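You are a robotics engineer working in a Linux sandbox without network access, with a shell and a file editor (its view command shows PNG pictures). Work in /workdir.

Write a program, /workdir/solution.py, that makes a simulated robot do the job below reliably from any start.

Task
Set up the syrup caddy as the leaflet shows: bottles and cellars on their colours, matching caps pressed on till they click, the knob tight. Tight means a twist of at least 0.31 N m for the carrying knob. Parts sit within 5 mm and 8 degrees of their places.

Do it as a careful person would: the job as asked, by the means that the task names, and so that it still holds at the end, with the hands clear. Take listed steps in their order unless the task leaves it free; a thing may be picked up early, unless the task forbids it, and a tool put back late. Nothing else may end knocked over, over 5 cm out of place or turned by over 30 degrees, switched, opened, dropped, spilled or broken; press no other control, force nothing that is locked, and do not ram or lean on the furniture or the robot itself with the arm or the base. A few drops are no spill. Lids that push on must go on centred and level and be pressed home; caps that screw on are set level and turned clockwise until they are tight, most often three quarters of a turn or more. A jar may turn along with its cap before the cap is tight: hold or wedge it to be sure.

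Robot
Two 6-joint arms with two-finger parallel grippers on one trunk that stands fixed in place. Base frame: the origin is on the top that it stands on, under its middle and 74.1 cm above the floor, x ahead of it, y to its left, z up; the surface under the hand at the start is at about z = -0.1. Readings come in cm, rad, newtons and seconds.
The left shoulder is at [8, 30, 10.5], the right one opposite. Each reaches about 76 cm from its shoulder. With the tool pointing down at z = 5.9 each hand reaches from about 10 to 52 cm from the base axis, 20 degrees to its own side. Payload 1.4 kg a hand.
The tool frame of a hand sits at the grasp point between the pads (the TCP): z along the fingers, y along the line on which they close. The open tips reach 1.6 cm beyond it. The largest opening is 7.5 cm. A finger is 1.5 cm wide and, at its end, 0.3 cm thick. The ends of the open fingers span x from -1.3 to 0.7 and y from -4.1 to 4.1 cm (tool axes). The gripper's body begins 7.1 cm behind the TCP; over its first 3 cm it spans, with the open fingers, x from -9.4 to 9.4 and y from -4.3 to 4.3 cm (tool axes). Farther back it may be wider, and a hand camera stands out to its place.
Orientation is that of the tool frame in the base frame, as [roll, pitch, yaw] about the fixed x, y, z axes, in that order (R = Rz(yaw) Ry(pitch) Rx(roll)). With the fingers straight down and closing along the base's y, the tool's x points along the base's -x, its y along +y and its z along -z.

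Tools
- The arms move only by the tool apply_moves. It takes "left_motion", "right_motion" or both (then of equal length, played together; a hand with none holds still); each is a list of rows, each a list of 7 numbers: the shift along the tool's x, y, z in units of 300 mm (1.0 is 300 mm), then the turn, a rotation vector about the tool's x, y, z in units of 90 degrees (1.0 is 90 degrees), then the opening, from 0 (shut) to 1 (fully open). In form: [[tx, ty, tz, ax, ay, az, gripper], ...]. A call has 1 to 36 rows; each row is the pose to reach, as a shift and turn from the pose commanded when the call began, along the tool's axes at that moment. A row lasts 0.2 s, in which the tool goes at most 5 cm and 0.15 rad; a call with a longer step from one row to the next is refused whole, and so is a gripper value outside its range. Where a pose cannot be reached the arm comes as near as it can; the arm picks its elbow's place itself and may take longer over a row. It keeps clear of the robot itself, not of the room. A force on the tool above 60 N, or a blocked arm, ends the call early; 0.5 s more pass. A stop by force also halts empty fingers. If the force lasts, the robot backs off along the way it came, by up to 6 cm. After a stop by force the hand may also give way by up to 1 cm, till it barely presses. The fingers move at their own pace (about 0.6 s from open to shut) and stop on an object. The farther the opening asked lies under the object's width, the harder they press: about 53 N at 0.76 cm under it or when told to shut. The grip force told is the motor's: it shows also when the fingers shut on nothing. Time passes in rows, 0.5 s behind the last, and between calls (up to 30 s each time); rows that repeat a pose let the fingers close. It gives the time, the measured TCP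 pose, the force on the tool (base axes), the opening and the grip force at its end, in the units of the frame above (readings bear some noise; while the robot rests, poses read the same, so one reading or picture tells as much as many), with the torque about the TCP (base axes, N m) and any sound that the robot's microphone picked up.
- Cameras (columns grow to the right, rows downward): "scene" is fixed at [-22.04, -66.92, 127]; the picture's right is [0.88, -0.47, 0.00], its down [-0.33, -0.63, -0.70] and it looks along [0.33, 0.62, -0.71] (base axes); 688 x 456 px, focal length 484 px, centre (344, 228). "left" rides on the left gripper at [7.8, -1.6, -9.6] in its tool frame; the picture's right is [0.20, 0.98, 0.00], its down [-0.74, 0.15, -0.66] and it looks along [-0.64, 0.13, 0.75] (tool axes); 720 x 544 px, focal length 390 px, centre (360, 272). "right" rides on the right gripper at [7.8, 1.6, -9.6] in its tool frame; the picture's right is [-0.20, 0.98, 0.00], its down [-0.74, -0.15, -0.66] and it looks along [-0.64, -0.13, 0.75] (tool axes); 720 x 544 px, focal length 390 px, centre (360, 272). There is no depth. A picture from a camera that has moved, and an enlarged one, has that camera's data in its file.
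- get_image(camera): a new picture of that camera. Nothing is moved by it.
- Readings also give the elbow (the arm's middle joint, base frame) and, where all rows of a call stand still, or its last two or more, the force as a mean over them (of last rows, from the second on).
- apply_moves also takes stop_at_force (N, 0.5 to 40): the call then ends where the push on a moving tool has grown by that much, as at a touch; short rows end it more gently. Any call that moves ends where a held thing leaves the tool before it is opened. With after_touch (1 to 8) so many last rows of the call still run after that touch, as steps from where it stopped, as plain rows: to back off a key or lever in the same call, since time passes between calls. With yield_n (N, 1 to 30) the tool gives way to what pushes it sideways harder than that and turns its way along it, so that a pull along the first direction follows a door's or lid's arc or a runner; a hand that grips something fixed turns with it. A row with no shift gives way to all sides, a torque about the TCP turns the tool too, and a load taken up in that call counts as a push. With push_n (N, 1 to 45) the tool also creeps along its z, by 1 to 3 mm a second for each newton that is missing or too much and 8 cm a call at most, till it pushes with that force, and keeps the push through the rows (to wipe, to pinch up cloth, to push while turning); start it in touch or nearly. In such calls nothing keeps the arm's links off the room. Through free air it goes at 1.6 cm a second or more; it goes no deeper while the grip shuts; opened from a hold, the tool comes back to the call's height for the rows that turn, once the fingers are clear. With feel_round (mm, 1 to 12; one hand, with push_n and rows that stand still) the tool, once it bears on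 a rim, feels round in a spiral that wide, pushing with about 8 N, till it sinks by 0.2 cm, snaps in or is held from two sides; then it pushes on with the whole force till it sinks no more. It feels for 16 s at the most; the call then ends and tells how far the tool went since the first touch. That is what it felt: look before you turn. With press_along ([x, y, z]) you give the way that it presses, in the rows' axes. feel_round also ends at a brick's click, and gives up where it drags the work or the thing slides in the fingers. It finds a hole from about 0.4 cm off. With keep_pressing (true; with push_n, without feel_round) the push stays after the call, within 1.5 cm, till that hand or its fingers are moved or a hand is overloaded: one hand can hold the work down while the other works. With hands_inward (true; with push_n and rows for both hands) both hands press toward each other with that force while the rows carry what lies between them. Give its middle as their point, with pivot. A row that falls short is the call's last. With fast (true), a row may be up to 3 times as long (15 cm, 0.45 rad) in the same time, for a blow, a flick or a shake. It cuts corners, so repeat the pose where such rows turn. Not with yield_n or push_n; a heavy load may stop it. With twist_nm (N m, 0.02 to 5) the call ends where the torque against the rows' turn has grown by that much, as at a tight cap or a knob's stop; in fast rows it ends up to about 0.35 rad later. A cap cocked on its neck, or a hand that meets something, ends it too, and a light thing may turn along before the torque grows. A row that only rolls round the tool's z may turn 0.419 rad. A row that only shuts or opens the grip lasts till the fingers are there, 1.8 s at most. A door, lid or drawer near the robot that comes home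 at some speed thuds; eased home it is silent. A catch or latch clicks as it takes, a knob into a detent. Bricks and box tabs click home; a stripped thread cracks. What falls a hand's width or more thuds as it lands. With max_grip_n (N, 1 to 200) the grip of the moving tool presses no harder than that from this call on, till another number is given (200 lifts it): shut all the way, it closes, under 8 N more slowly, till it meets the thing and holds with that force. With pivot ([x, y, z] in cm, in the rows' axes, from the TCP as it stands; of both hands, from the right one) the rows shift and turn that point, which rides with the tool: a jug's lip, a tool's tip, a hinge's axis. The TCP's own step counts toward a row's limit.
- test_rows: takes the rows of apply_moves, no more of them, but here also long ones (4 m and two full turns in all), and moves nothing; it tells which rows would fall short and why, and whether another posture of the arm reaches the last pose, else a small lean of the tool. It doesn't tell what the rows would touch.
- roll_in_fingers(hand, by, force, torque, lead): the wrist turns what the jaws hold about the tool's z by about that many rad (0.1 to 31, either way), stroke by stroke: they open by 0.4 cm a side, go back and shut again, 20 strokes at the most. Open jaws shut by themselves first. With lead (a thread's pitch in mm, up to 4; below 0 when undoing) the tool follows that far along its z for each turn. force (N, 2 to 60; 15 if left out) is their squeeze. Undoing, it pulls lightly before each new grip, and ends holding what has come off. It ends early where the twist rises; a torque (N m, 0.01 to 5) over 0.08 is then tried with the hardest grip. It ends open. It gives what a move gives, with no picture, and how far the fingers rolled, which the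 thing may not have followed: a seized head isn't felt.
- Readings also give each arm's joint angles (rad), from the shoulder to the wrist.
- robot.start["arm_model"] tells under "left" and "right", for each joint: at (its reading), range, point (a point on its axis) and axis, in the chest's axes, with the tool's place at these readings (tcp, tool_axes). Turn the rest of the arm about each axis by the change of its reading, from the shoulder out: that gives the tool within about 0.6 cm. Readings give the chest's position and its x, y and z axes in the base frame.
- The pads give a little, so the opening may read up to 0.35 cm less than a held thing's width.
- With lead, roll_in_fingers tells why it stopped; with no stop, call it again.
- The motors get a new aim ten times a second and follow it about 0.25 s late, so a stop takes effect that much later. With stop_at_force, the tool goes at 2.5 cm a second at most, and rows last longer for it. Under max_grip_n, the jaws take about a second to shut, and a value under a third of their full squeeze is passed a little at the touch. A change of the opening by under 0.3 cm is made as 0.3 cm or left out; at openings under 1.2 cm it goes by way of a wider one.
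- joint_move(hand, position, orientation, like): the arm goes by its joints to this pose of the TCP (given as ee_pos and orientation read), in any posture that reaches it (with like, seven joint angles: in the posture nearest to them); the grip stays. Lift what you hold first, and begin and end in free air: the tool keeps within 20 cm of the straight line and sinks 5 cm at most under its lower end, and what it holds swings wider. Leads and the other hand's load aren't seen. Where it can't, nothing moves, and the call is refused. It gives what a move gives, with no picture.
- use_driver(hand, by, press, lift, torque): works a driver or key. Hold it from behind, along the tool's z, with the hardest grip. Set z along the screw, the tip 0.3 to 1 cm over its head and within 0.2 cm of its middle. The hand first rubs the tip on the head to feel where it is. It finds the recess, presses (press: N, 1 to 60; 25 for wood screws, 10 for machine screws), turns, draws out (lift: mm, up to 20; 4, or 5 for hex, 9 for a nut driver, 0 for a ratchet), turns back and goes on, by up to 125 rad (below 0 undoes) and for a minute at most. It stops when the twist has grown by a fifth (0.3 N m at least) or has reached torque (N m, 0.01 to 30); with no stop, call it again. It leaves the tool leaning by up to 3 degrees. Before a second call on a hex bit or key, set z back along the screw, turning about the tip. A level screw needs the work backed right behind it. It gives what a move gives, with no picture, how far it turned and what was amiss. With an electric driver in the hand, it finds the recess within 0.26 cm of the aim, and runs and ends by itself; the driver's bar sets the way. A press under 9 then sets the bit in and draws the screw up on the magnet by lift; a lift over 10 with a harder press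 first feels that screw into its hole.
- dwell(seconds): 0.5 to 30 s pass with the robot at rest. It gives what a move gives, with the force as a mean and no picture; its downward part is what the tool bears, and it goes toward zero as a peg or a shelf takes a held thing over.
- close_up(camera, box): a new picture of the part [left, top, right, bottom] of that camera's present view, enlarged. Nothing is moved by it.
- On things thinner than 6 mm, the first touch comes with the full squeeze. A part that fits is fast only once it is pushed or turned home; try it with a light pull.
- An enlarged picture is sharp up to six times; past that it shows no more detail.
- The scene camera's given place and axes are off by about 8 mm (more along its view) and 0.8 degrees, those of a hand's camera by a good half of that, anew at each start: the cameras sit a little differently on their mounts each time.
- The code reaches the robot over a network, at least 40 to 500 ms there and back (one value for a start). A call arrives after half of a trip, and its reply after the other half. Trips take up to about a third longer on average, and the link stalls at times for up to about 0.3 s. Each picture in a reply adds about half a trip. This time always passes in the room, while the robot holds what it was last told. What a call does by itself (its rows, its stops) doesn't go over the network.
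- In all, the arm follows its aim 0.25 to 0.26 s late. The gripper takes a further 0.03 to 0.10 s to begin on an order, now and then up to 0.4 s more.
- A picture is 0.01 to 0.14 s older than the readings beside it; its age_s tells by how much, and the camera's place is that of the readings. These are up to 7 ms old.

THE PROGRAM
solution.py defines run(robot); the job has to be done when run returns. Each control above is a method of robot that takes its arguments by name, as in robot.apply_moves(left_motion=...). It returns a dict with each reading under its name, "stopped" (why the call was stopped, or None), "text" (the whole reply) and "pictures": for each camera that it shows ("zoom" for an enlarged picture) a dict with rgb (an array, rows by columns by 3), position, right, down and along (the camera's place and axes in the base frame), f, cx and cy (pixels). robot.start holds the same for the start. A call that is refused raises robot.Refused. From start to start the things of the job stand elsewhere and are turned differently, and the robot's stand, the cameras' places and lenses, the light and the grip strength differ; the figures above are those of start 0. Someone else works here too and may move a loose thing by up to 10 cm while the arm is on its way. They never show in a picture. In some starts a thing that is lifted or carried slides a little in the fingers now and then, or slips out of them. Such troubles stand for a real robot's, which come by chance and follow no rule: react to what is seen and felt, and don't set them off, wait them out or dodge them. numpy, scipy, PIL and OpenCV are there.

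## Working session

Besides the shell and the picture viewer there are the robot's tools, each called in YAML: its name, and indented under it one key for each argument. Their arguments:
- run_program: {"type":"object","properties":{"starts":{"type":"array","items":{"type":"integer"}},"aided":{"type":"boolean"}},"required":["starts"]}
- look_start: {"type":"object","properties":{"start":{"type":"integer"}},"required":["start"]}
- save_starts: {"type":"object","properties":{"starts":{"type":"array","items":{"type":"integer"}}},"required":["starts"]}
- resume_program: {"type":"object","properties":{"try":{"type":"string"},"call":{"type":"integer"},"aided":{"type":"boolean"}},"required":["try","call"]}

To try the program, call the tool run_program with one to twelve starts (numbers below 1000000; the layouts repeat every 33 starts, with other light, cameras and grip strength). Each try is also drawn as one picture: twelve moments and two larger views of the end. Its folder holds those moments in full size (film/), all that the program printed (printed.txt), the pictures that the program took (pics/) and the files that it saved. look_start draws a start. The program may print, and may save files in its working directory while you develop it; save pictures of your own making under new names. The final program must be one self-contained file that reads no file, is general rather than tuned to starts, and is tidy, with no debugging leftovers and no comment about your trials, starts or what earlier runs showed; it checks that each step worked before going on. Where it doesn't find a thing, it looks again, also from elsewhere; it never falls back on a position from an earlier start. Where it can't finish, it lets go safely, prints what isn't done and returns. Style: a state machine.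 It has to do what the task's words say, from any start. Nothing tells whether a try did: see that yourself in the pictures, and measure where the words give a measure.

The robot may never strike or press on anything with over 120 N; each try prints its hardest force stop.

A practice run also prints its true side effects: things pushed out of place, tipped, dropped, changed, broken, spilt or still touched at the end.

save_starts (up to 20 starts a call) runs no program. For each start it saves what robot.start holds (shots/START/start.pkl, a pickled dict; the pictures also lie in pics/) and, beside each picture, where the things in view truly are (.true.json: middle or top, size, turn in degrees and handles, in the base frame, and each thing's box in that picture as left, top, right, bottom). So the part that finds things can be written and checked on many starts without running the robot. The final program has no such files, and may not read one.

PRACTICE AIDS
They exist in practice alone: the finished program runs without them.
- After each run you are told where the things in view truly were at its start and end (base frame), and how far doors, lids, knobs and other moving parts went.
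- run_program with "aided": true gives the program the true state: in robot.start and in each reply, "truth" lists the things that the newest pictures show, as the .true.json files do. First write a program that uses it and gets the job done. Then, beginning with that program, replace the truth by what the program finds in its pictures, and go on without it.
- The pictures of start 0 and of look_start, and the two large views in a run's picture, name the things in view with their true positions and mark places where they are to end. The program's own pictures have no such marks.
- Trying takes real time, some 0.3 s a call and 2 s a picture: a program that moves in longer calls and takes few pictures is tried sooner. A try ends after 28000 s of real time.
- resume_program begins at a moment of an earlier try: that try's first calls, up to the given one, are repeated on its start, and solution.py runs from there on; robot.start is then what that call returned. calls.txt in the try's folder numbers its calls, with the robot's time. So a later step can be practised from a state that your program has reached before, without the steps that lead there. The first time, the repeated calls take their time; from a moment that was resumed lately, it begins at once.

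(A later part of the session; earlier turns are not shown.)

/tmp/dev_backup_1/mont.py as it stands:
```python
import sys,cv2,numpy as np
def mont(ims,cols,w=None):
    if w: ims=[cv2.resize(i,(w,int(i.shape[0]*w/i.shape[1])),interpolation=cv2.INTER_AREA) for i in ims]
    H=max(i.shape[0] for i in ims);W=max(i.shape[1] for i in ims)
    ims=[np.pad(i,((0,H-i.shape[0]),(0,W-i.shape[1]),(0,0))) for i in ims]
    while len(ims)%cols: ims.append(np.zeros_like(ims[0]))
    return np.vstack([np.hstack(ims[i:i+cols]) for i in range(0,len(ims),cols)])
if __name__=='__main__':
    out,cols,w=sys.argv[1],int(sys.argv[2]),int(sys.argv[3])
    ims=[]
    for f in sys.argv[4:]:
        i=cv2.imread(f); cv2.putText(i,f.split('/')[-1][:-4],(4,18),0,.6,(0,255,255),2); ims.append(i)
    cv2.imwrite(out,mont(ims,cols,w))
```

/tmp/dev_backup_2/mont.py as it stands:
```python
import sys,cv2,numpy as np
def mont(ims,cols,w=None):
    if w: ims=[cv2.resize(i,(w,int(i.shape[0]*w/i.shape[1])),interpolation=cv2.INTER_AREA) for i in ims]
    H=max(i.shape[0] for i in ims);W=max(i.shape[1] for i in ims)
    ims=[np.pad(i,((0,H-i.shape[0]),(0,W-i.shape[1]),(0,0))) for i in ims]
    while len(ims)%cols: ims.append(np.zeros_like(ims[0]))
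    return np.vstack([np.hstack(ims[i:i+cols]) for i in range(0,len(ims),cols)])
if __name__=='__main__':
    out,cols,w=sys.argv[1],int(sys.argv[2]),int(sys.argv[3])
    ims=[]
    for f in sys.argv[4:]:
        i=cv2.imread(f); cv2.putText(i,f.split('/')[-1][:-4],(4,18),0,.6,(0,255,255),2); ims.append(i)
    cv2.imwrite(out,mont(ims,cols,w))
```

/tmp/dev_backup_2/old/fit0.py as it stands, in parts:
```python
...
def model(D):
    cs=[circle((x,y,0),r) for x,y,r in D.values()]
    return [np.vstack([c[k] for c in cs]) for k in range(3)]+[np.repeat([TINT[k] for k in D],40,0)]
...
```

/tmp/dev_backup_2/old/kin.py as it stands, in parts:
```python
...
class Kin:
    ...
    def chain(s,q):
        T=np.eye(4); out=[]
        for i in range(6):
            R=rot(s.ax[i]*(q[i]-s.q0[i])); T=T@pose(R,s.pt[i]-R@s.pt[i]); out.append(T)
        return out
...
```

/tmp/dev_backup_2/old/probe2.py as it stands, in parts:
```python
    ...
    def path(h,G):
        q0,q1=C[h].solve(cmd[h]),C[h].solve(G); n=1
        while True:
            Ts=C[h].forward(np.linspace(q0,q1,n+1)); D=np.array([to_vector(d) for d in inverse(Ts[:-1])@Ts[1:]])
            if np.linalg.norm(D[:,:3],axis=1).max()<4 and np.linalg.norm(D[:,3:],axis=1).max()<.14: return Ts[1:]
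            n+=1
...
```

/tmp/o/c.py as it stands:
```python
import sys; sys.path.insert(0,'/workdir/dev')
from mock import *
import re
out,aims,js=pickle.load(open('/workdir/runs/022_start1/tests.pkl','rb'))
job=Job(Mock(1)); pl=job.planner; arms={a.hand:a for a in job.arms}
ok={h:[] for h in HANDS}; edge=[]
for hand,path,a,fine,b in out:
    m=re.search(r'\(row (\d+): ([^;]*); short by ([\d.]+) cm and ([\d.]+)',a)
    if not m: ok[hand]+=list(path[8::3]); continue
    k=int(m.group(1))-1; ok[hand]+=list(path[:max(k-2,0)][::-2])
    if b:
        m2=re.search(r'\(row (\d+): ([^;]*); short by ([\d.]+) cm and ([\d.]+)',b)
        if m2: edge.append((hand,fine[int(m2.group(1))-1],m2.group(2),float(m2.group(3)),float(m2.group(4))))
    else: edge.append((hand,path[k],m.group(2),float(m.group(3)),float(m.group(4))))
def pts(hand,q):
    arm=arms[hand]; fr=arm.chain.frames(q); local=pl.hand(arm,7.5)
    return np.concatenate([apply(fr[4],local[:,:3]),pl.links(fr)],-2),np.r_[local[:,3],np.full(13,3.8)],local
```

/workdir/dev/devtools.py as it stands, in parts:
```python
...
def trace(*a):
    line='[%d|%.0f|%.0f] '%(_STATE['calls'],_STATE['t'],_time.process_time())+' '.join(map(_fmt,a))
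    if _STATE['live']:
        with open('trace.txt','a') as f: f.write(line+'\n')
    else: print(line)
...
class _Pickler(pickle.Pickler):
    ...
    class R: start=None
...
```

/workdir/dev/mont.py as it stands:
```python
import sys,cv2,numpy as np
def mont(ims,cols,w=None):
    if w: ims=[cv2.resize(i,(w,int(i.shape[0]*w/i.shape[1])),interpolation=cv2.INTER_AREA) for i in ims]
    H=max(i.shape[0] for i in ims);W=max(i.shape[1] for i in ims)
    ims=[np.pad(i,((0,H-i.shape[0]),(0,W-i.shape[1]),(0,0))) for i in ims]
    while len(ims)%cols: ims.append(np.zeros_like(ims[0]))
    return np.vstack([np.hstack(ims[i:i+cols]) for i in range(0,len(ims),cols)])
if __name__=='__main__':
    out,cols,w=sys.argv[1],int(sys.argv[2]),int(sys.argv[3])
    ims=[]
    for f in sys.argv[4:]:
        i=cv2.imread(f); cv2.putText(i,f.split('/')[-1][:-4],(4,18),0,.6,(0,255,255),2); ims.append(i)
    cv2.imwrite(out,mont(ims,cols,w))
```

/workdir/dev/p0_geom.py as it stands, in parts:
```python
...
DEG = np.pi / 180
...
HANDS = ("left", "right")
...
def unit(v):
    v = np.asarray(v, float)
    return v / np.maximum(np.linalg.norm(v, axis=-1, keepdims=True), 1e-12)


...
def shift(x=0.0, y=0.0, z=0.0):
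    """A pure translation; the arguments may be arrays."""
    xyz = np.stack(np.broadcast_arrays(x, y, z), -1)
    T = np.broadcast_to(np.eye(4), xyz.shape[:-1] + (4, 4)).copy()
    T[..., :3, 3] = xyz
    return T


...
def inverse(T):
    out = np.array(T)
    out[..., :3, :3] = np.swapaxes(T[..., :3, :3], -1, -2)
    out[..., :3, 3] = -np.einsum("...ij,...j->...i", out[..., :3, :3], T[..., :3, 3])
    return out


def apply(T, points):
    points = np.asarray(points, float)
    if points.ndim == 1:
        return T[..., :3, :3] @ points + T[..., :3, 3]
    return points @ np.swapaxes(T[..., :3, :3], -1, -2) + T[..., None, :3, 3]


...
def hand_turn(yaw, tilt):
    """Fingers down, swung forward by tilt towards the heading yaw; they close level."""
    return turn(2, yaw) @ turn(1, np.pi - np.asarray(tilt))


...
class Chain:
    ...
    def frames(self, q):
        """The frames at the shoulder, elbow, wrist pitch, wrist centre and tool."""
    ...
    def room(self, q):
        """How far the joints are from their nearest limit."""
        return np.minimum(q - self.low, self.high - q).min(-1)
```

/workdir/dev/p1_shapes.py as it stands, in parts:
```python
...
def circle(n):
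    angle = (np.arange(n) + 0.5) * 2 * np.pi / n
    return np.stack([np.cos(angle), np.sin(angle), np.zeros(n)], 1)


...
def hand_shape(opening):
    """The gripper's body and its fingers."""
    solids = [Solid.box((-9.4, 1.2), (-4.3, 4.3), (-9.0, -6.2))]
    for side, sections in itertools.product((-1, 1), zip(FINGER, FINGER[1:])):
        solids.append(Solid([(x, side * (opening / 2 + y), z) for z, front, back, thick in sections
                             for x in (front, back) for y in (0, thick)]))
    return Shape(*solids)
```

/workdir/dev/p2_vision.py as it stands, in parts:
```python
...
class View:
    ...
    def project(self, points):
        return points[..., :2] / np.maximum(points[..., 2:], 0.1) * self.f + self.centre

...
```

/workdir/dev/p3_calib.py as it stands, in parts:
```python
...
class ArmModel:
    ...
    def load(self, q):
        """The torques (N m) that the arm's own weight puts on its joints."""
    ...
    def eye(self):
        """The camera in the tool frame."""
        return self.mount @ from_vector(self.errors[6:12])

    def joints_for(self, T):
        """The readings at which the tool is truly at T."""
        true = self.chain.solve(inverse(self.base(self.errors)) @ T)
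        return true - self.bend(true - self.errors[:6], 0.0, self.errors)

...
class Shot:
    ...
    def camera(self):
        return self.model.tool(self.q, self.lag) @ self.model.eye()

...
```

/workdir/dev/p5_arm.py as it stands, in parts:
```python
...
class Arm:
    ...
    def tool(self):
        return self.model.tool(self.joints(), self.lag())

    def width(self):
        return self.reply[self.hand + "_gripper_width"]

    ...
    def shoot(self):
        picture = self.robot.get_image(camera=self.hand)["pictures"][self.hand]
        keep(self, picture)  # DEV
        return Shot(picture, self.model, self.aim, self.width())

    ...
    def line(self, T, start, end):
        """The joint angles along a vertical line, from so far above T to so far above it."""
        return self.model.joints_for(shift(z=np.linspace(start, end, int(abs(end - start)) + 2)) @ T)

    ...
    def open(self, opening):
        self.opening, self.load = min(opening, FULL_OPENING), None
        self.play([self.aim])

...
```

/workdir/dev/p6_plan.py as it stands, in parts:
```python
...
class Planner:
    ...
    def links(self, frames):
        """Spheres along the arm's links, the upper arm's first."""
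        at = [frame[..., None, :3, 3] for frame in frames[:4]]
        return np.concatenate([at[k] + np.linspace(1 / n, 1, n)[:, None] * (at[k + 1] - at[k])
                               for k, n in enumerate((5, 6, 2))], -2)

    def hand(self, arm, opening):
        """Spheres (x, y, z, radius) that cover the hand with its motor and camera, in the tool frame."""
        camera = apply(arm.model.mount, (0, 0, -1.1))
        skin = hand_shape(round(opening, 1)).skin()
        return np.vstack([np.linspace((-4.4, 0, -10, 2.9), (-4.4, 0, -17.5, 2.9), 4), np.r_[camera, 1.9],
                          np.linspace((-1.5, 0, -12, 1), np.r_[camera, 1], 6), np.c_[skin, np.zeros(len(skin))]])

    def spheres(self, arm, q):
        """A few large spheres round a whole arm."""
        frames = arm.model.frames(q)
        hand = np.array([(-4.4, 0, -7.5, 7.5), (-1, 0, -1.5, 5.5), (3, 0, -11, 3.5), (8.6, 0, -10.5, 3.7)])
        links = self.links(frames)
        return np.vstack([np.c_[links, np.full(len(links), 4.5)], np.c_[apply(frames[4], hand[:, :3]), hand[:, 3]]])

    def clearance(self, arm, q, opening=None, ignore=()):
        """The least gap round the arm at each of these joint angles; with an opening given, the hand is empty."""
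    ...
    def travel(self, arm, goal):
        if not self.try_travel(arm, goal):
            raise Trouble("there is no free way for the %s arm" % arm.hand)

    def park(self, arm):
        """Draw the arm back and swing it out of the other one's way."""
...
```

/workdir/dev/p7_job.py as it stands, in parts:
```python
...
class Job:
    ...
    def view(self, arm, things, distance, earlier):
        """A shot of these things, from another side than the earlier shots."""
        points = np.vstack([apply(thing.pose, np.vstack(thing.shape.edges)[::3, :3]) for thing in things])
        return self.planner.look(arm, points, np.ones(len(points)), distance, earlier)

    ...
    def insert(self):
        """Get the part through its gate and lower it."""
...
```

View /workdir/pics/m.png

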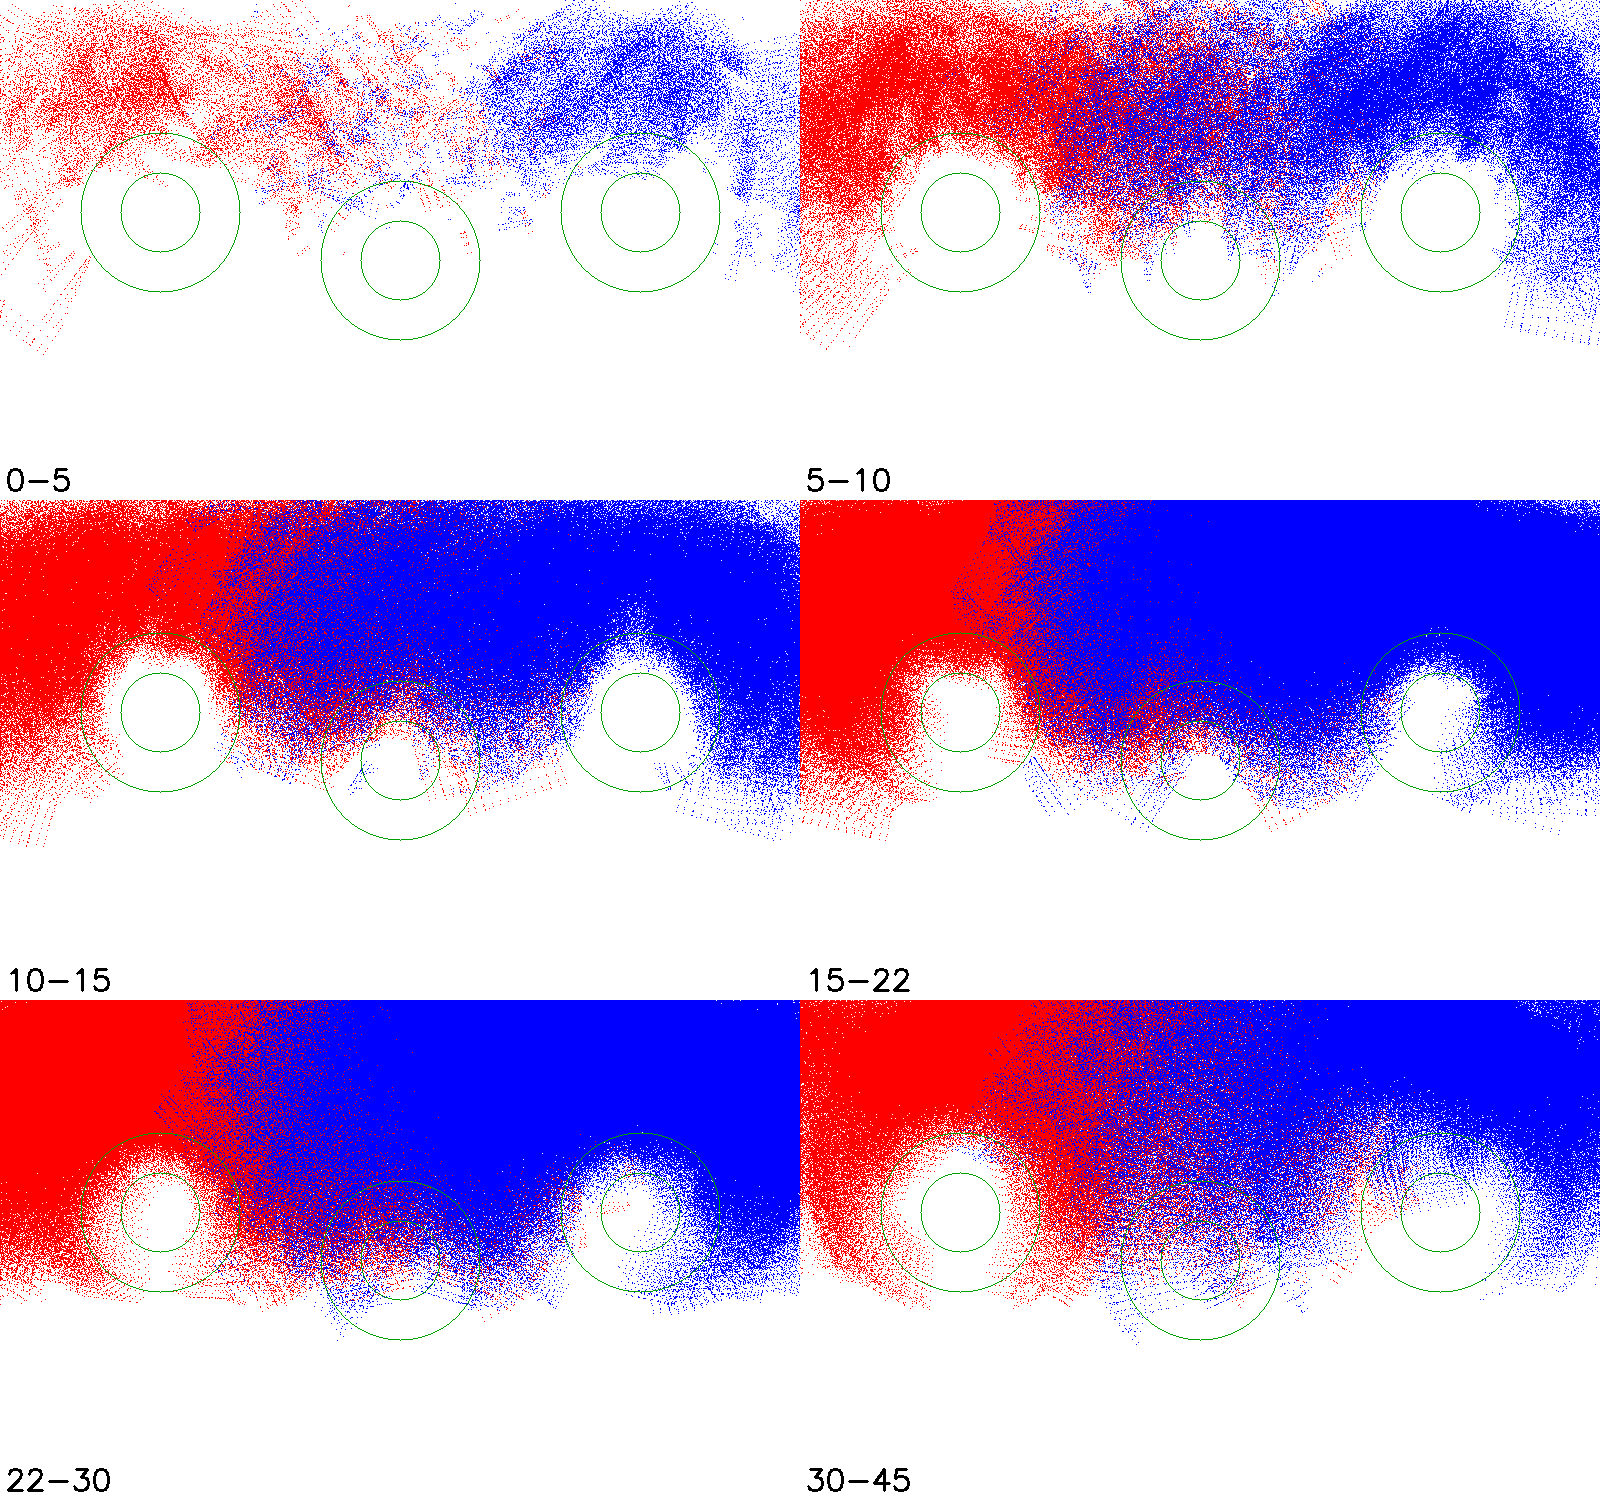

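```bash
cd /tmp/o; cat > e.py <<'E'
from c import *
def seg(P,a,b):
    a=np.asarray(a,float); b=np.asarray(b,float); d=b-a; t=np.clip(((P-a)*d).sum(-1)/(d*d).sum(-1),0,1); return np.linalg.norm(P-a-t[...,None]*d,axis=-1)
def coarse(hand,q):
    arm=arms[hand]; fr=arm.chain.frames(q); c=hand_shape(7.5).corners
    local=np.vstack([np.c_[c,np.zeros(len(c))],np.r_[apply(arm.model.mount,(0,0,-1.1)),1.9]])
    local=pl.hand(arm,7.5)
    return fr,apply(fr[4],local[:,:3]),local[:,3]
def parts(hand,q):
    fr,P,r=coarse(hand,q); s=1 if hand=='left' else -1; L=pl.links(fr)[...,5:,:]
    sh,el=fr[0][...,None,:3,3],fr[1][...,None,:3,3]
    o={'upper':(seg(P,sh,el)-r).min(-1),'base':(seg(P,(6,30*s,0),(6,30*s,9))-r).min(-1),'plate':(seg(P,(6,21.5*s,0),(6,38.5*s,0))-r).min(-1),
       'pole':np.minimum((seg(P,(0,0,0),(0,0,12))-r).min(-1),np.minimum((seg(P,(0,0,12),(-PX,0,42))-r).min(-1),(seg(L,(0,0,12),(-PX,0,42))-3.8).min(-1)))}
    other=arms['right' if s>0 else 'left']; f2=other.chain.frames(js[int(s>0)]); A=np.concatenate([P,L],-2); R=np.r_[r,np.full(8,3.8)]
    other.model.errors[:]=0; S=pl.spheres(other,js[int(s>0)])
    o['other']=(np.linalg.norm(A[...,None,:]-S[:,:3],axis=-1)-S[:,3]-R[:,None]).min((-1,-2))
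    o['obase']=(seg(P,(6,-30*s,0),(6,-30*s,9))-r).min(-1); o['oplate']=(seg(P,(6,-21.5*s,0),(6,-38.5*s,0))-r).min(-1)
    return o
PX=12
NOM=dict(upper=4,base=5,plate=5,pole=3,other=1,obase=6,oplate=6)
res=collections.defaultdict(list)
for e in edge:
    if 'meet' in e[2] and e[4]<1:
        o=parts(e[0],e[1]); k=min(o,key=lambda k:o[k]-NOM[k]); res[k,e[2][-9:]].append(o[k])
for k,v in res.items(): print(k,len(v),np.percentile(v,(0,10,50,90,97,100)))
for h in HANDS:
    o=parts(h,np.array(ok[h])[::3]); print(h,{k:np.sort(v)[[0,3,10,30]].round(1).tolist() for k,v in o.items()})
E
python e.py
```

```text
('upper', "ot's body") 139 [2.37 2.68 4.13 4.79 5.04 5.93]
('other', 'other arm') 25 [-3.21 -1.08  0.52  2.54  3.67  3.79]
('pole', "ot's body") 68 [0.03 0.62 1.67 3.96 5.12 6.36]
('base', "ot's body") 4 [4.31 4.45 5.03 5.53 5.62 5.65]
('plate', "ot's body") 38 [1.07 2.79 5.54 6.39 6.68 6.71]
('obase', 'other arm') 4 [5.56 5.79 6.55 7.4  7.58 7.66]
('other', "ot's body") 3 [0.19 0.26 0.55 0.71 0.74 0.75]
('oplate', "ot's body") 4 [4.8  4.88 5.23 5.4  5.4  5.4 ]
left {'upper': [3.1, 3.7, 4.2, 4.7], 'base': [4.4, 7.2, 7.6, 8.1], 'plate': [4.4, 6.0, 7.0, 8.0], 'pole': [1.9, 2.8, 3.9, 5.1], 'other': [0.5, 2.4, 4.9, 8.8], 'obase': [9.2, 11.1, 13.7, 17.9], 'oplate': [6.6, 9.3, 13.2, 18.6]}
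right {'upper': [3.1, 3.3, 3.9, 4.7], 'base': [4.5, 6.5, 7.1, 7.9], 'plate': [4.0, 5.7, 7.1, 8.3], 'pole': [1.9, 2.9, 3.9, 6.1], 'other': [-0.7, 3.6, 5.5, 8.7], 'obase': [10.5, 11.7, 13.2, 18.8], 'oplate': [5.3, 9.5, 13.2, 16.7]}
```

```bash
cd /tmp/o; cat > f.py <<'E'
exec(open('e.py').read().split('res=')[0])
E=collections.defaultdict(list)
for e in edge:
    if 'meet' in e[2] and e[4]<1:
        o=parts(e[0],e[1]); 
        if 'body' in e[2]: o.pop('other')
        k=min(o,key=lambda k:o[k]-NOM[k]); E[k].append(e)
def allp(e):
    fr,P,r=coarse(e[0],e[1]); return np.vstack([P,pl.links(fr)[5:]]),np.r_[r,np.full(8,3.8)]
D=[allp(e) for e in E['pole']]
best=[]
for knee in (4,8,12,16,20,24):
    for px in (0,3,6,9,12,16,20):
        for x0 in(-1,0,1):
            v=np.array([(np.minimum(seg(P,(0,0,0),(x0,0,knee)),seg(P,(x0,0,knee),(-px,0,50)))-r).min() for P,r in D]); best.append((np.percentile(v,97)-np.percentile(v,30),knee,px,x0,np.percentile(v,(0,10,50,90,100))))
for b in sorted(best,key=lambda b:b[0])[:6]: print(b)
D=[allp(e) for e in E['plate']+E['oplate']]; best=[]
for hx in (3,3.6,4.2,5):
    for hy in (9,10,11):
        for top in(1,2,3):
            v=np.array([(np.linalg.norm(np.maximum(np.abs(np.abs(P)-(6,30,0))-(hx,hy,top),0),axis=1)-r).min() for P,r in D]); best.append((np.percentile(v,97)-np.percentile(v,30),hx,hy,top,np.percentile(v,(0,10,50,90,100))))
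for b in sorted(best,key=lambda b:b[0]):
    if b[4][2]>.2: print(b)
for e in E['other']+E['obase']:
    P,r=allp(e); s=e[0]=='left'; other=arms['right' if s else 'left']; S=pl.spheres(other,js[int(s)]); d=np.linalg.norm(P[:,None]-S[:,:3],axis=-1)-S[:,3]-r[:,None]; i,j=np.unravel_index(d.argmin(),d.shape)
    print(d.min().round(1),j,len(P)-i,P[i].round(0),parts(e[0],e[1])['obase'].round(1))
E
python f.py
```

```text
(np.float64(2.1908090145520482), 4, 20, -1, array([2.08, 4.1 , 4.82, 5.73, 8.43]))
(np.float64(2.299495124553402), 4, 20, 0, array([1.81, 3.56, 4.18, 5.19, 7.81]))
(np.float64(2.4915765525466327), 4, 20, 1, array([1.65, 2.81, 3.52, 4.54, 7.23]))
(np.float64(2.7068258615254766), 4, 16, -1, array([1.71, 3.43, 4.15, 5.69, 8.17]))
(np.float64(2.8364857114202287), 4, 16, 0, array([1.61, 2.76, 3.59, 4.95, 7.55]))
(np.float64(2.881736172668567), 4, 12, 1, array([-0.34,  1.21,  2.2 ,  4.12,  6.62]))
(np.float64(1.6324094223130647), 3, 10, 3, array([0.  , 0.25, 1.87, 2.71, 2.9 ]))
(np.float64(1.6376561655926856), 3, 9, 3, array([0.  , 0.39, 2.05, 3.05, 3.3 ]))
(np.float64(1.8622437400745409), 3.6, 9, 3, array([0.  , 0.12, 1.95, 3.05, 3.3 ]))
(np.float64(1.8853145930242652), 3.6, 10, 3, array([0.  , 0.06, 1.67, 2.69, 2.9 ]))
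(np.float64(1.8939907024615596), 3, 11, 3, array([0.  , 0.  , 1.55, 2.67, 2.9 ]))
(np.float64(1.9696840231639503), 3, 9, 2, array([0.  , 0.6 , 2.87, 3.92, 4.17]))
(np.float64(2.013948958664611), 3.6, 11, 3, array([0.  , 0.  , 1.17, 2.66, 2.9 ]))
(np.float64(2.029335458171434), 3.6, 9, 2, array([0.  , 0.41, 2.69, 3.92, 4.17]))
(np.float64(2.0522599575992215), 4.2, 9, 2, array([0.  , 0.26, 2.6 , 3.92, 4.17]))
(np.float64(2.0541492329722275), 3, 10, 2, array([0.  , 0.48, 2.41, 3.68, 3.9 ]))
(np.float64(2.0789785170210684), 4.2, 9, 3, array([-0.36,  0.03,  1.77,  3.05,  3.3 ]))
(np.float64(2.1131273303830143), 3, 9, 1, array([0.  , 1.01, 3.64, 4.87, 5.09]))
(np.float64(2.1482871832722026), 4.2, 10, 3, array([-0.36,  0.  ,  1.53,  2.69,  2.9 ]))
(np.float64(2.180857076882396), 5, 9, 3, array([-0.89,  0.  ,  1.67,  3.05,  3.3 ]))
(np.float64(2.1996876997353456), 5, 9, 2, array([0.  , 0.07, 2.37, 3.92, 4.17]))
(np.float64(2.2022387820227802), 3, 11, 2, array([0.  , 0.17, 2.32, 3.67, 3.9 ]))
(np.float64(2.229968208301938), 5, 10, 3, array([-0.89,  0.  ,  1.37,  2.69,  2.9 ]))
(np.float64(2.2705226300034718), 3.6, 10, 2, array([0.  , 0.3 , 2.41, 3.66, 3.9 ]))
(np.float64(2.2865065947695027), 3, 10, 1, array([0.  , 0.64, 3.23, 4.68, 4.9 ]))
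(np.float64(2.3062711477545284), 4.2, 11, 3, array([-0.36,  0.  ,  1.07,  2.66,  2.9 ]))
(np.float64(2.3128639047537547), 4.2, 10, 2, array([0.  , 0.15, 2.22, 3.66, 3.9 ]))
(np.float64(2.3128639047537547), 5, 10, 2, array([0.  , 0.  , 2.14, 3.66, 3.9 ]))
(np.float64(2.338077296373082), 3.6, 9, 1, array([0.  , 0.77, 3.45, 4.87, 5.09]))
(np.float64(2.361175543151615), 3.6, 10, 1, array([0.  , 0.42, 3.15, 4.66, 4.9 ]))
(np.float64(2.3626902073561706), 4.2, 9, 1, array([0.  , 0.53, 3.3 , 4.87, 5.09]))
(np.float64(2.3626902073561706), 5, 9, 1, array([0.  , 0.53, 3.18, 4.87, 5.09]))
(np.float64(2.413264263729983), 5, 11, 3, array([-0.89,  0.  ,  1.07,  2.66,  2.9 ]))
(np.float64(2.4282445378951536), 3, 11, 1, array([0.  , 0.32, 3.23, 4.67, 4.9 ]))
(np.float64(2.462656270738224), 3.6, 11, 2, array([0.  , 0.17, 2.07, 3.66, 3.9 ]))
(np.float64(2.5662804294256185), 4.2, 11, 2, array([0.  , 0.15, 2.01, 3.66, 3.9 ]))
(np.float64(2.5677517945165453), 4.2, 10, 1, array([0.  , 0.18, 3.15, 4.66, 4.9 ]))
(np.float64(2.6114084982608805), 3.6, 11, 1, array([0.  , 0.32, 3.01, 4.66, 4.9 ]))
(np.float64(2.6488857789661138), 5, 10, 1, array([0.  , 0.  , 2.95, 4.66, 4.9 ]))
(np.float64(2.6724578629872546), 5, 11, 2, array([0.  , 0.  , 1.9 , 3.66, 3.9 ]))
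(np.float64(2.6923363462251952), 4.2, 11, 1, array([0.  , 0.18, 2.84, 4.66, 4.9 ]))
(np.float64(2.7128055746159894), 5, 11, 1, array([0.  , 0.  , 2.68, 4.66, 4.9 ]))
-1.7 16 650 [ 13. -31.  28.] 11.1
0.6 0 314 [  9. -26.  15.] 7.1
2.0 3 308 [  5. -24.  30.] 13.6
-0.0 0 344 [  9. -27.  16.] 6.8
-0.8 1 449 [  6. -26.  19.] 10.5
0.8 0 92 [ 8. 26. 17.] 9.4
0.3 1 314 [ 4. 25. 20.] 10.4
0.9 14 311 [26. 29. 20.] 11.8
0.6 0 314 [ 5. 25. 16.] 8.8
-0.7 0 77 [ 9. 29. 16.] 6.4
-0.8 1 451 [  4. -26.  20.] 11.8
0.6 1 302 [  6. -25.  20.] 7.3
2.9 3 89 [  4. -22.  31.] 18.4
-1.2 14 314 [24. 31. 21.] 9.7
1.3 0 314 [10. 26. 14.] 7.4
1.7 3 677 [  0. -22.  30.] 14.9
-0.7 0 451 [  9. -27.  16.] 7.9
0.5 5 314 [  2. -23.  36.] 16.4
3.8 2 92 [ 6. 22. 24.] 17.0
-3.2 16 36 [ 13. -32.  29.] 10.1
3.6 1 271 [  7. -22.  22.] 11.8
-0.2 2 653 [  3. -25.  23.] 9.7
-0.5 0 449 [  9. -28.  15.] 7.1
-0.8 0 449 [ 7. 27. 16.] 7.6
1.8 0 314 [ 6. 24. 13.] 7.4
3.4 0 314 [ 8. 24. 10.] 6.3
2.3 0 389 [11. 26. 14.] 5.6
1.9 0 314 [  7. -24.  13.] 6.8
2.9 0 661 [10. 24. 14.] 7.7
```

```bash
cd /workdir/dev; ls ../runs/021_start4/ckpt_00*; cat > x4.py <<'E'

def experiment(job,label):
    L,R=job.arms; pl=job.planner; rng=np.random.default_rng(0)
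    pl.park(R); pl.park(L); L.open(4.5)
    for yaw,tilt in((-90,60),(-130,40),(-50,40),(0,30),(-180,30)):
        q=L.model.joints_for(shift(28,8,22)@hand_turn(yaw*DEG,tilt*DEG)); trace(yaw,L.model.room(q))
        q=np.clip(q,L.chain.low+.05,L.chain.high-.05)
        pl.travel(L,q); C=apply(L.tool(),(-3,0,-6))
        Q=rng.uniform(R.chain.low+.1,R.chain.high-.1,(200000,6)); cam=R.model.tool(Q)@R.model.eye(); loc=apply(inverse(cam),C)
        uv=pl.views[R].project(loc); m=(np.abs(uv[:,0]-360)<120)&(np.abs(uv[:,1]-160)<40)&(np.abs(loc[:,2]-24)<3)&(R.model.tool(Q)[:,2,3]>12)
        Q=Q[m]; cam=cam[m]; m=pl.clearance(R,Q)>3; Q=Q[m]; cam=cam[m]
        d=unit(apply(inverse(L.tool()),cam[:,:3,3])-(-3,0,-6)); k=np.abs(d).max(1).argmax(); trace(len(Q),d[k])
        pl.travel(R,Q[k]); s=R.shoot()
        pickle.dump((s.view.rgb,s.view.f,s.view.centre,inverse(s.camera())@L.tool(),L.width(),pl.hand(L,L.width())),open('hand_%d.pkl'%-yaw,'wb'))
        pl.park(R)
E
python build.py dev resume 21:4 53 x4.py
```

```text
../runs/021_start4/ckpt_0000.pkl
../runs/021_start4/ckpt_0006.pkl
../runs/021_start4/ckpt_0029.pkl
../runs/021_start4/ckpt_0053.pkl
../runs/021_start4/ckpt_0059.pkl
../runs/021_start4/ckpt_0062.pkl
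../runs/021_start4/ckpt_0067.pkl
../runs/021_start4/ckpt_0069.pkl
../runs/021_start4/ckpt_0072.pkl
../runs/021_start4/ckpt_0079.pkl
../runs/021_start4/ckpt_0084.pkl
../runs/021_start4/ckpt_0089.pkl
../runs/021_start4/ckpt_0091.pkl
../runs/021_start4/ckpt_0092.pkl
../runs/021_start4/ckpt_0099.pkl
try 021_start4 call 53
2122 lines
```

resume_program:
  try: "021_start4"
  call: 53

```text
start 4: the program ran to its end; ended at 239 s after 31 calls; force stops 0; side effects: none; picture: runs/023_start4/film.png
truly, at the start (base frame, cm): syrup caddy base middle [26.3, -12.2, 7.1], turned -176.0 degrees; maple syrup bottle middle [39.9, 9.4, 5.0], turned -82.0 degrees; cherry syrup bottle middle [39.7, 22.6, 5.0], turned -79.0 degrees; blueberry syrup bottle middle [38.9, 16.3, 5.0], turned -82.0 degrees; apple syrup bottle middle [32.2, 18.9, 5.0], turned -82.0 degrees; small salt cellar middle [20.7, 20.9, 3.9], turned 113.0 degrees; small pepper cellar middle [22.5, 8.7, 3.9], turned -63.0 degrees; guide plate middle [43.4, -32.5, 2.7], turned -82.0 degrees; short spacer middle [30.1, -24.4, 1.5], turned 32.0 degrees; long spacer middle [33.6, -29.6, 3.3], turned -102.0 degrees; hotcake sign middle [26.9, -39.4, 4.0], turned -82.0 degrees; yellow pour cap middle [26.1, 21.6, 1.9], turned -82.0 degrees; red pour cap middle [28.0, 7.7, 1.9], turned -82.0 degrees; green pour cap middle [33.5, 11.5, 1.9], turned -82.0 degrees; carrying knob middle [30.8, -40.5, 2.2], turned -3.0 degrees; brown drying tray middle [36.7, -33.5, 0.6], turned -82.0 degrees
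truly, at the end (base frame, cm): syrup caddy base middle [26.3, -12.2, 7.1], turned -176.0 degrees; maple syrup bottle middle [39.9, 9.4, 5.0], turned -82.0 degrees; cherry syrup bottle middle [39.7, 22.6, 5.0], turned -79.0 degrees; blueberry syrup bottle middle [38.9, 16.3, 5.0], turned -82.0 degrees; apple syrup bottle middle [32.2, 18.9, 5.0], turned -82.0 degrees; small salt cellar middle [20.7, 20.9, 3.9], turned 113.0 degrees; small pepper cellar middle [22.5, 8.7, 3.9], turned -63.0 degrees; guide plate middle [43.4, -32.5, 2.7], turned -82.0 degrees; short spacer middle [30.1, -24.4, 1.5], turned 32.0 degrees; long spacer middle [33.6, -29.6, 3.3], turned -102.0 degrees; hotcake sign middle [26.9, -39.4, 4.0], turned -82.0 degrees; yellow pour cap middle [26.1, 21.6, 1.9], turned -82.0 degrees; red pour cap middle [28.0, 7.7, 1.9], turned -82.0 degrees; green pour cap middle [33.5, 11.5, 1.9], turned -82.0 degrees; carrying knob middle [30.8, -40.5, 2.2], turned -3.0 degrees; syrup caddy leaflet middle [57.1, -5.9, 13.1], turned -82.0 degrees
```

```bash
cd /tmp/o; cut -c1-200 /workdir/runs/023_start4/trace.txt; cat > g.py <<'E'
import sys; sys.path.insert(0,'/workdir/dev')
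from mock import *
from mont import mont
ims=[]
for f in sorted(glob.glob('/workdir/runs/023_start4/hand_*.pkl')):
    rgb,F,c,T,w,local=pickle.load(open(f,'rb')); im=cv2.resize((255*(rgb[...,::-1]/255.)**.55).astype(np.uint8),None,fx=2,fy=2,interpolation=cv2.INTER_CUBIC)
    pr=lambda p:(((lambda P:P[:,:2]/P[:,2:]*F+c)(apply(T,np.array(p,float)))+.5)*2).astype(int)
    for s in hand_shape(round(w,1)).solids:
        u=pr(s.corners)
        for i in range(len(u)):
            for b in(1,2,4):
                if i&b and len(u)==8: cv2.line(im,tuple(u[i]),tuple(u[i^b]),(0,255,0),1,cv2.LINE_AA)
    for p in local[local[:,3]>0]:
        cv2.circle(im,tuple(pr([p[:3]])[0]),int(2*F*p[3]/apply(T,p[:3])[2]),(255,0,255),1,cv2.LINE_AA)
    ims.append(cv2.getRectSubPix(im,(900,800),tuple(pr([(-2,0,-7)])[0].astype(float))))
cv2.imwrite('/workdir/pics/m.png',mont(ims,3,660))
E
python g.py
```

```text
[56|137|1] -90 0.62
[57|142|2] 9 [-0.28 -0.26  0.92]
[60|152|2] shot 21 right
[62|161|2] -130 -0.25
[63|163|3] 8 [-0.42  0.22  0.88]
[66|173|4] shot 22 right
[68|180|4] -50 0.63
[69|184|5] 12 [ 0.05 -0.98  0.21]
[71|196|6]    heard ["right hand out of reach, approached as far as the arm can: row 9 (row 9: the arm would meet the robot's body; short by 1.2 cm and 0.0 rad)"]
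[72|196|6] shot 23 right
[74|205|7] 0 0.22
[75|208|8] 12 [-0.06 -1.   -0.08]
[78|216|8] shot 24 right
[80|224|8] -180 -0.68
[81|229|10] 12 [-1.   -0.07  0.  ]
[83|234|10] shot 25 right
```

View /workdir/pics/m.png

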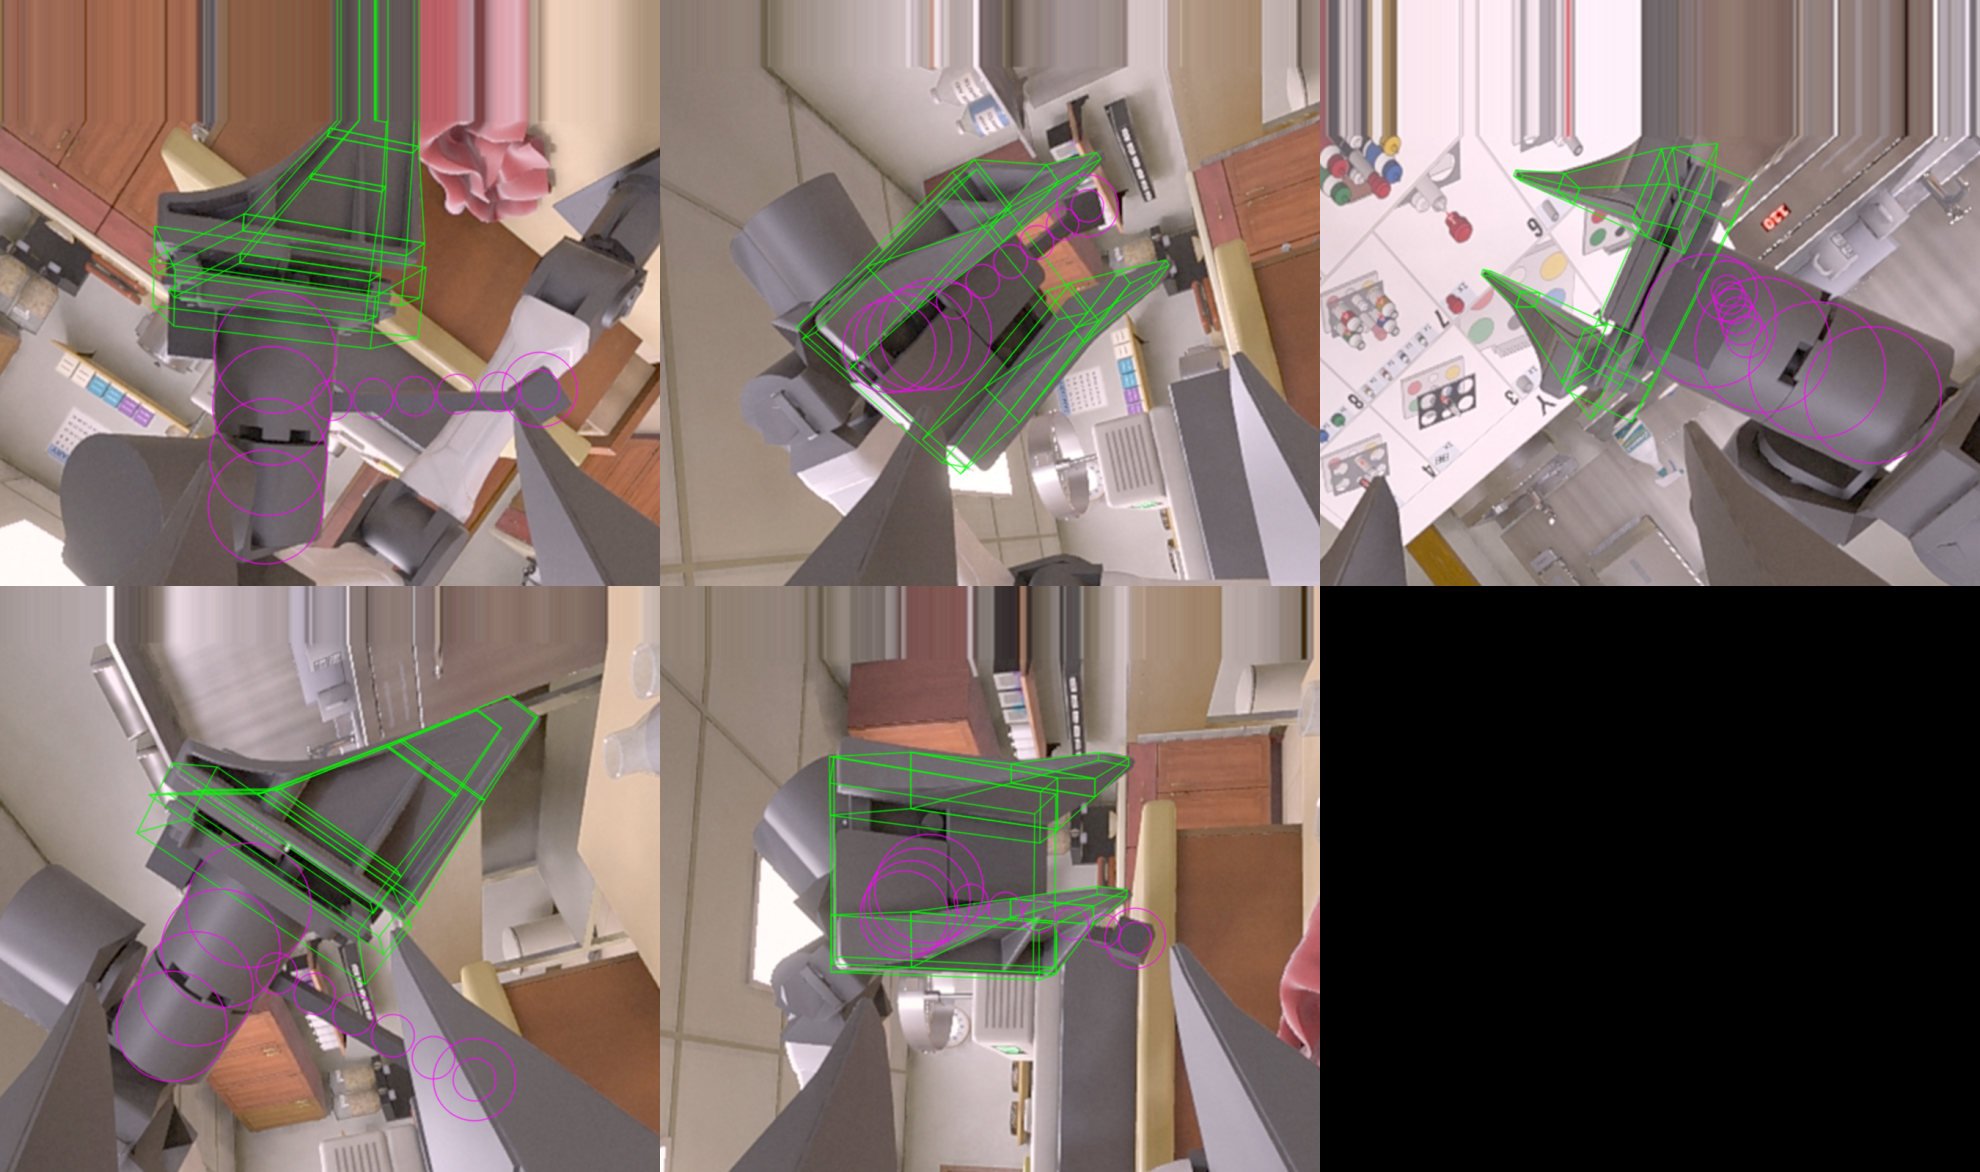

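```bash
cd /tmp/o; cat > h.py <<'E'
import sys; sys.path.insert(0,'/workdir/dev')
from mock import *
from mont import mont
ims=[]
def rect(f,axis,val,ur,vr):
    rgb,F,c,T,w,local=pickle.load(open('/workdir/runs/023_start4/hand_%s.pkl'%f,'rb')); im=(255*(rgb[...,::-1]/255.)**.5).astype(np.uint8)
    print(f,inverse(T)[:3,3],w)
    U,V=np.meshgrid(np.arange(*ur,.025),np.arange(*vr,.025)); P=[U,V]; P.insert(axis,np.full(U.shape,val)); P=np.stack(P,-1)@T[:3,:3].T+T[:3,3]
    o=cv2.remap(im,(P[...,:2]/P[...,2:]*F+c).astype(np.float32),None,cv2.INTER_CUBIC)
    for u in range(*ur): cv2.line(o,((u-ur[0])*40,0),((u-ur[0])*40,2000),(0,200,0),1); cv2.putText(o,str(u),((u-ur[0])*40+2,12),0,.45,(0,0,255),1)
    for v in range(*vr): cv2.line(o,(0,(v-vr[0])*40),(2000,(v-vr[0])*40),(0,200,0),1); cv2.putText(o,str(v),(2,(v-vr[0])*40+14),0,.45,(0,0,255),1)
    ims.append(o)
rect(50,1,-2.3,(-12,4),(-13,3)); rect(0,1,-2.3,(-12,4),(-13,3)); rect(180,0,-9.2,(-8,8),(-13,3)); rect(90,2,-5.5,(-12,4),(-8,8))
cv2.imwrite('/workdir/pics/m.png',mont(ims,2,640))
E
python h.py
```

```text
50 [ -4.19 -26.42  -3.5 ] 4.51
0 [ -6.45 -28.4  -11.46] 4.51
180 [-31.94  -0.4   -9.21] 4.51
90 [-10.99  -7.5   20.17] 4.51
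```

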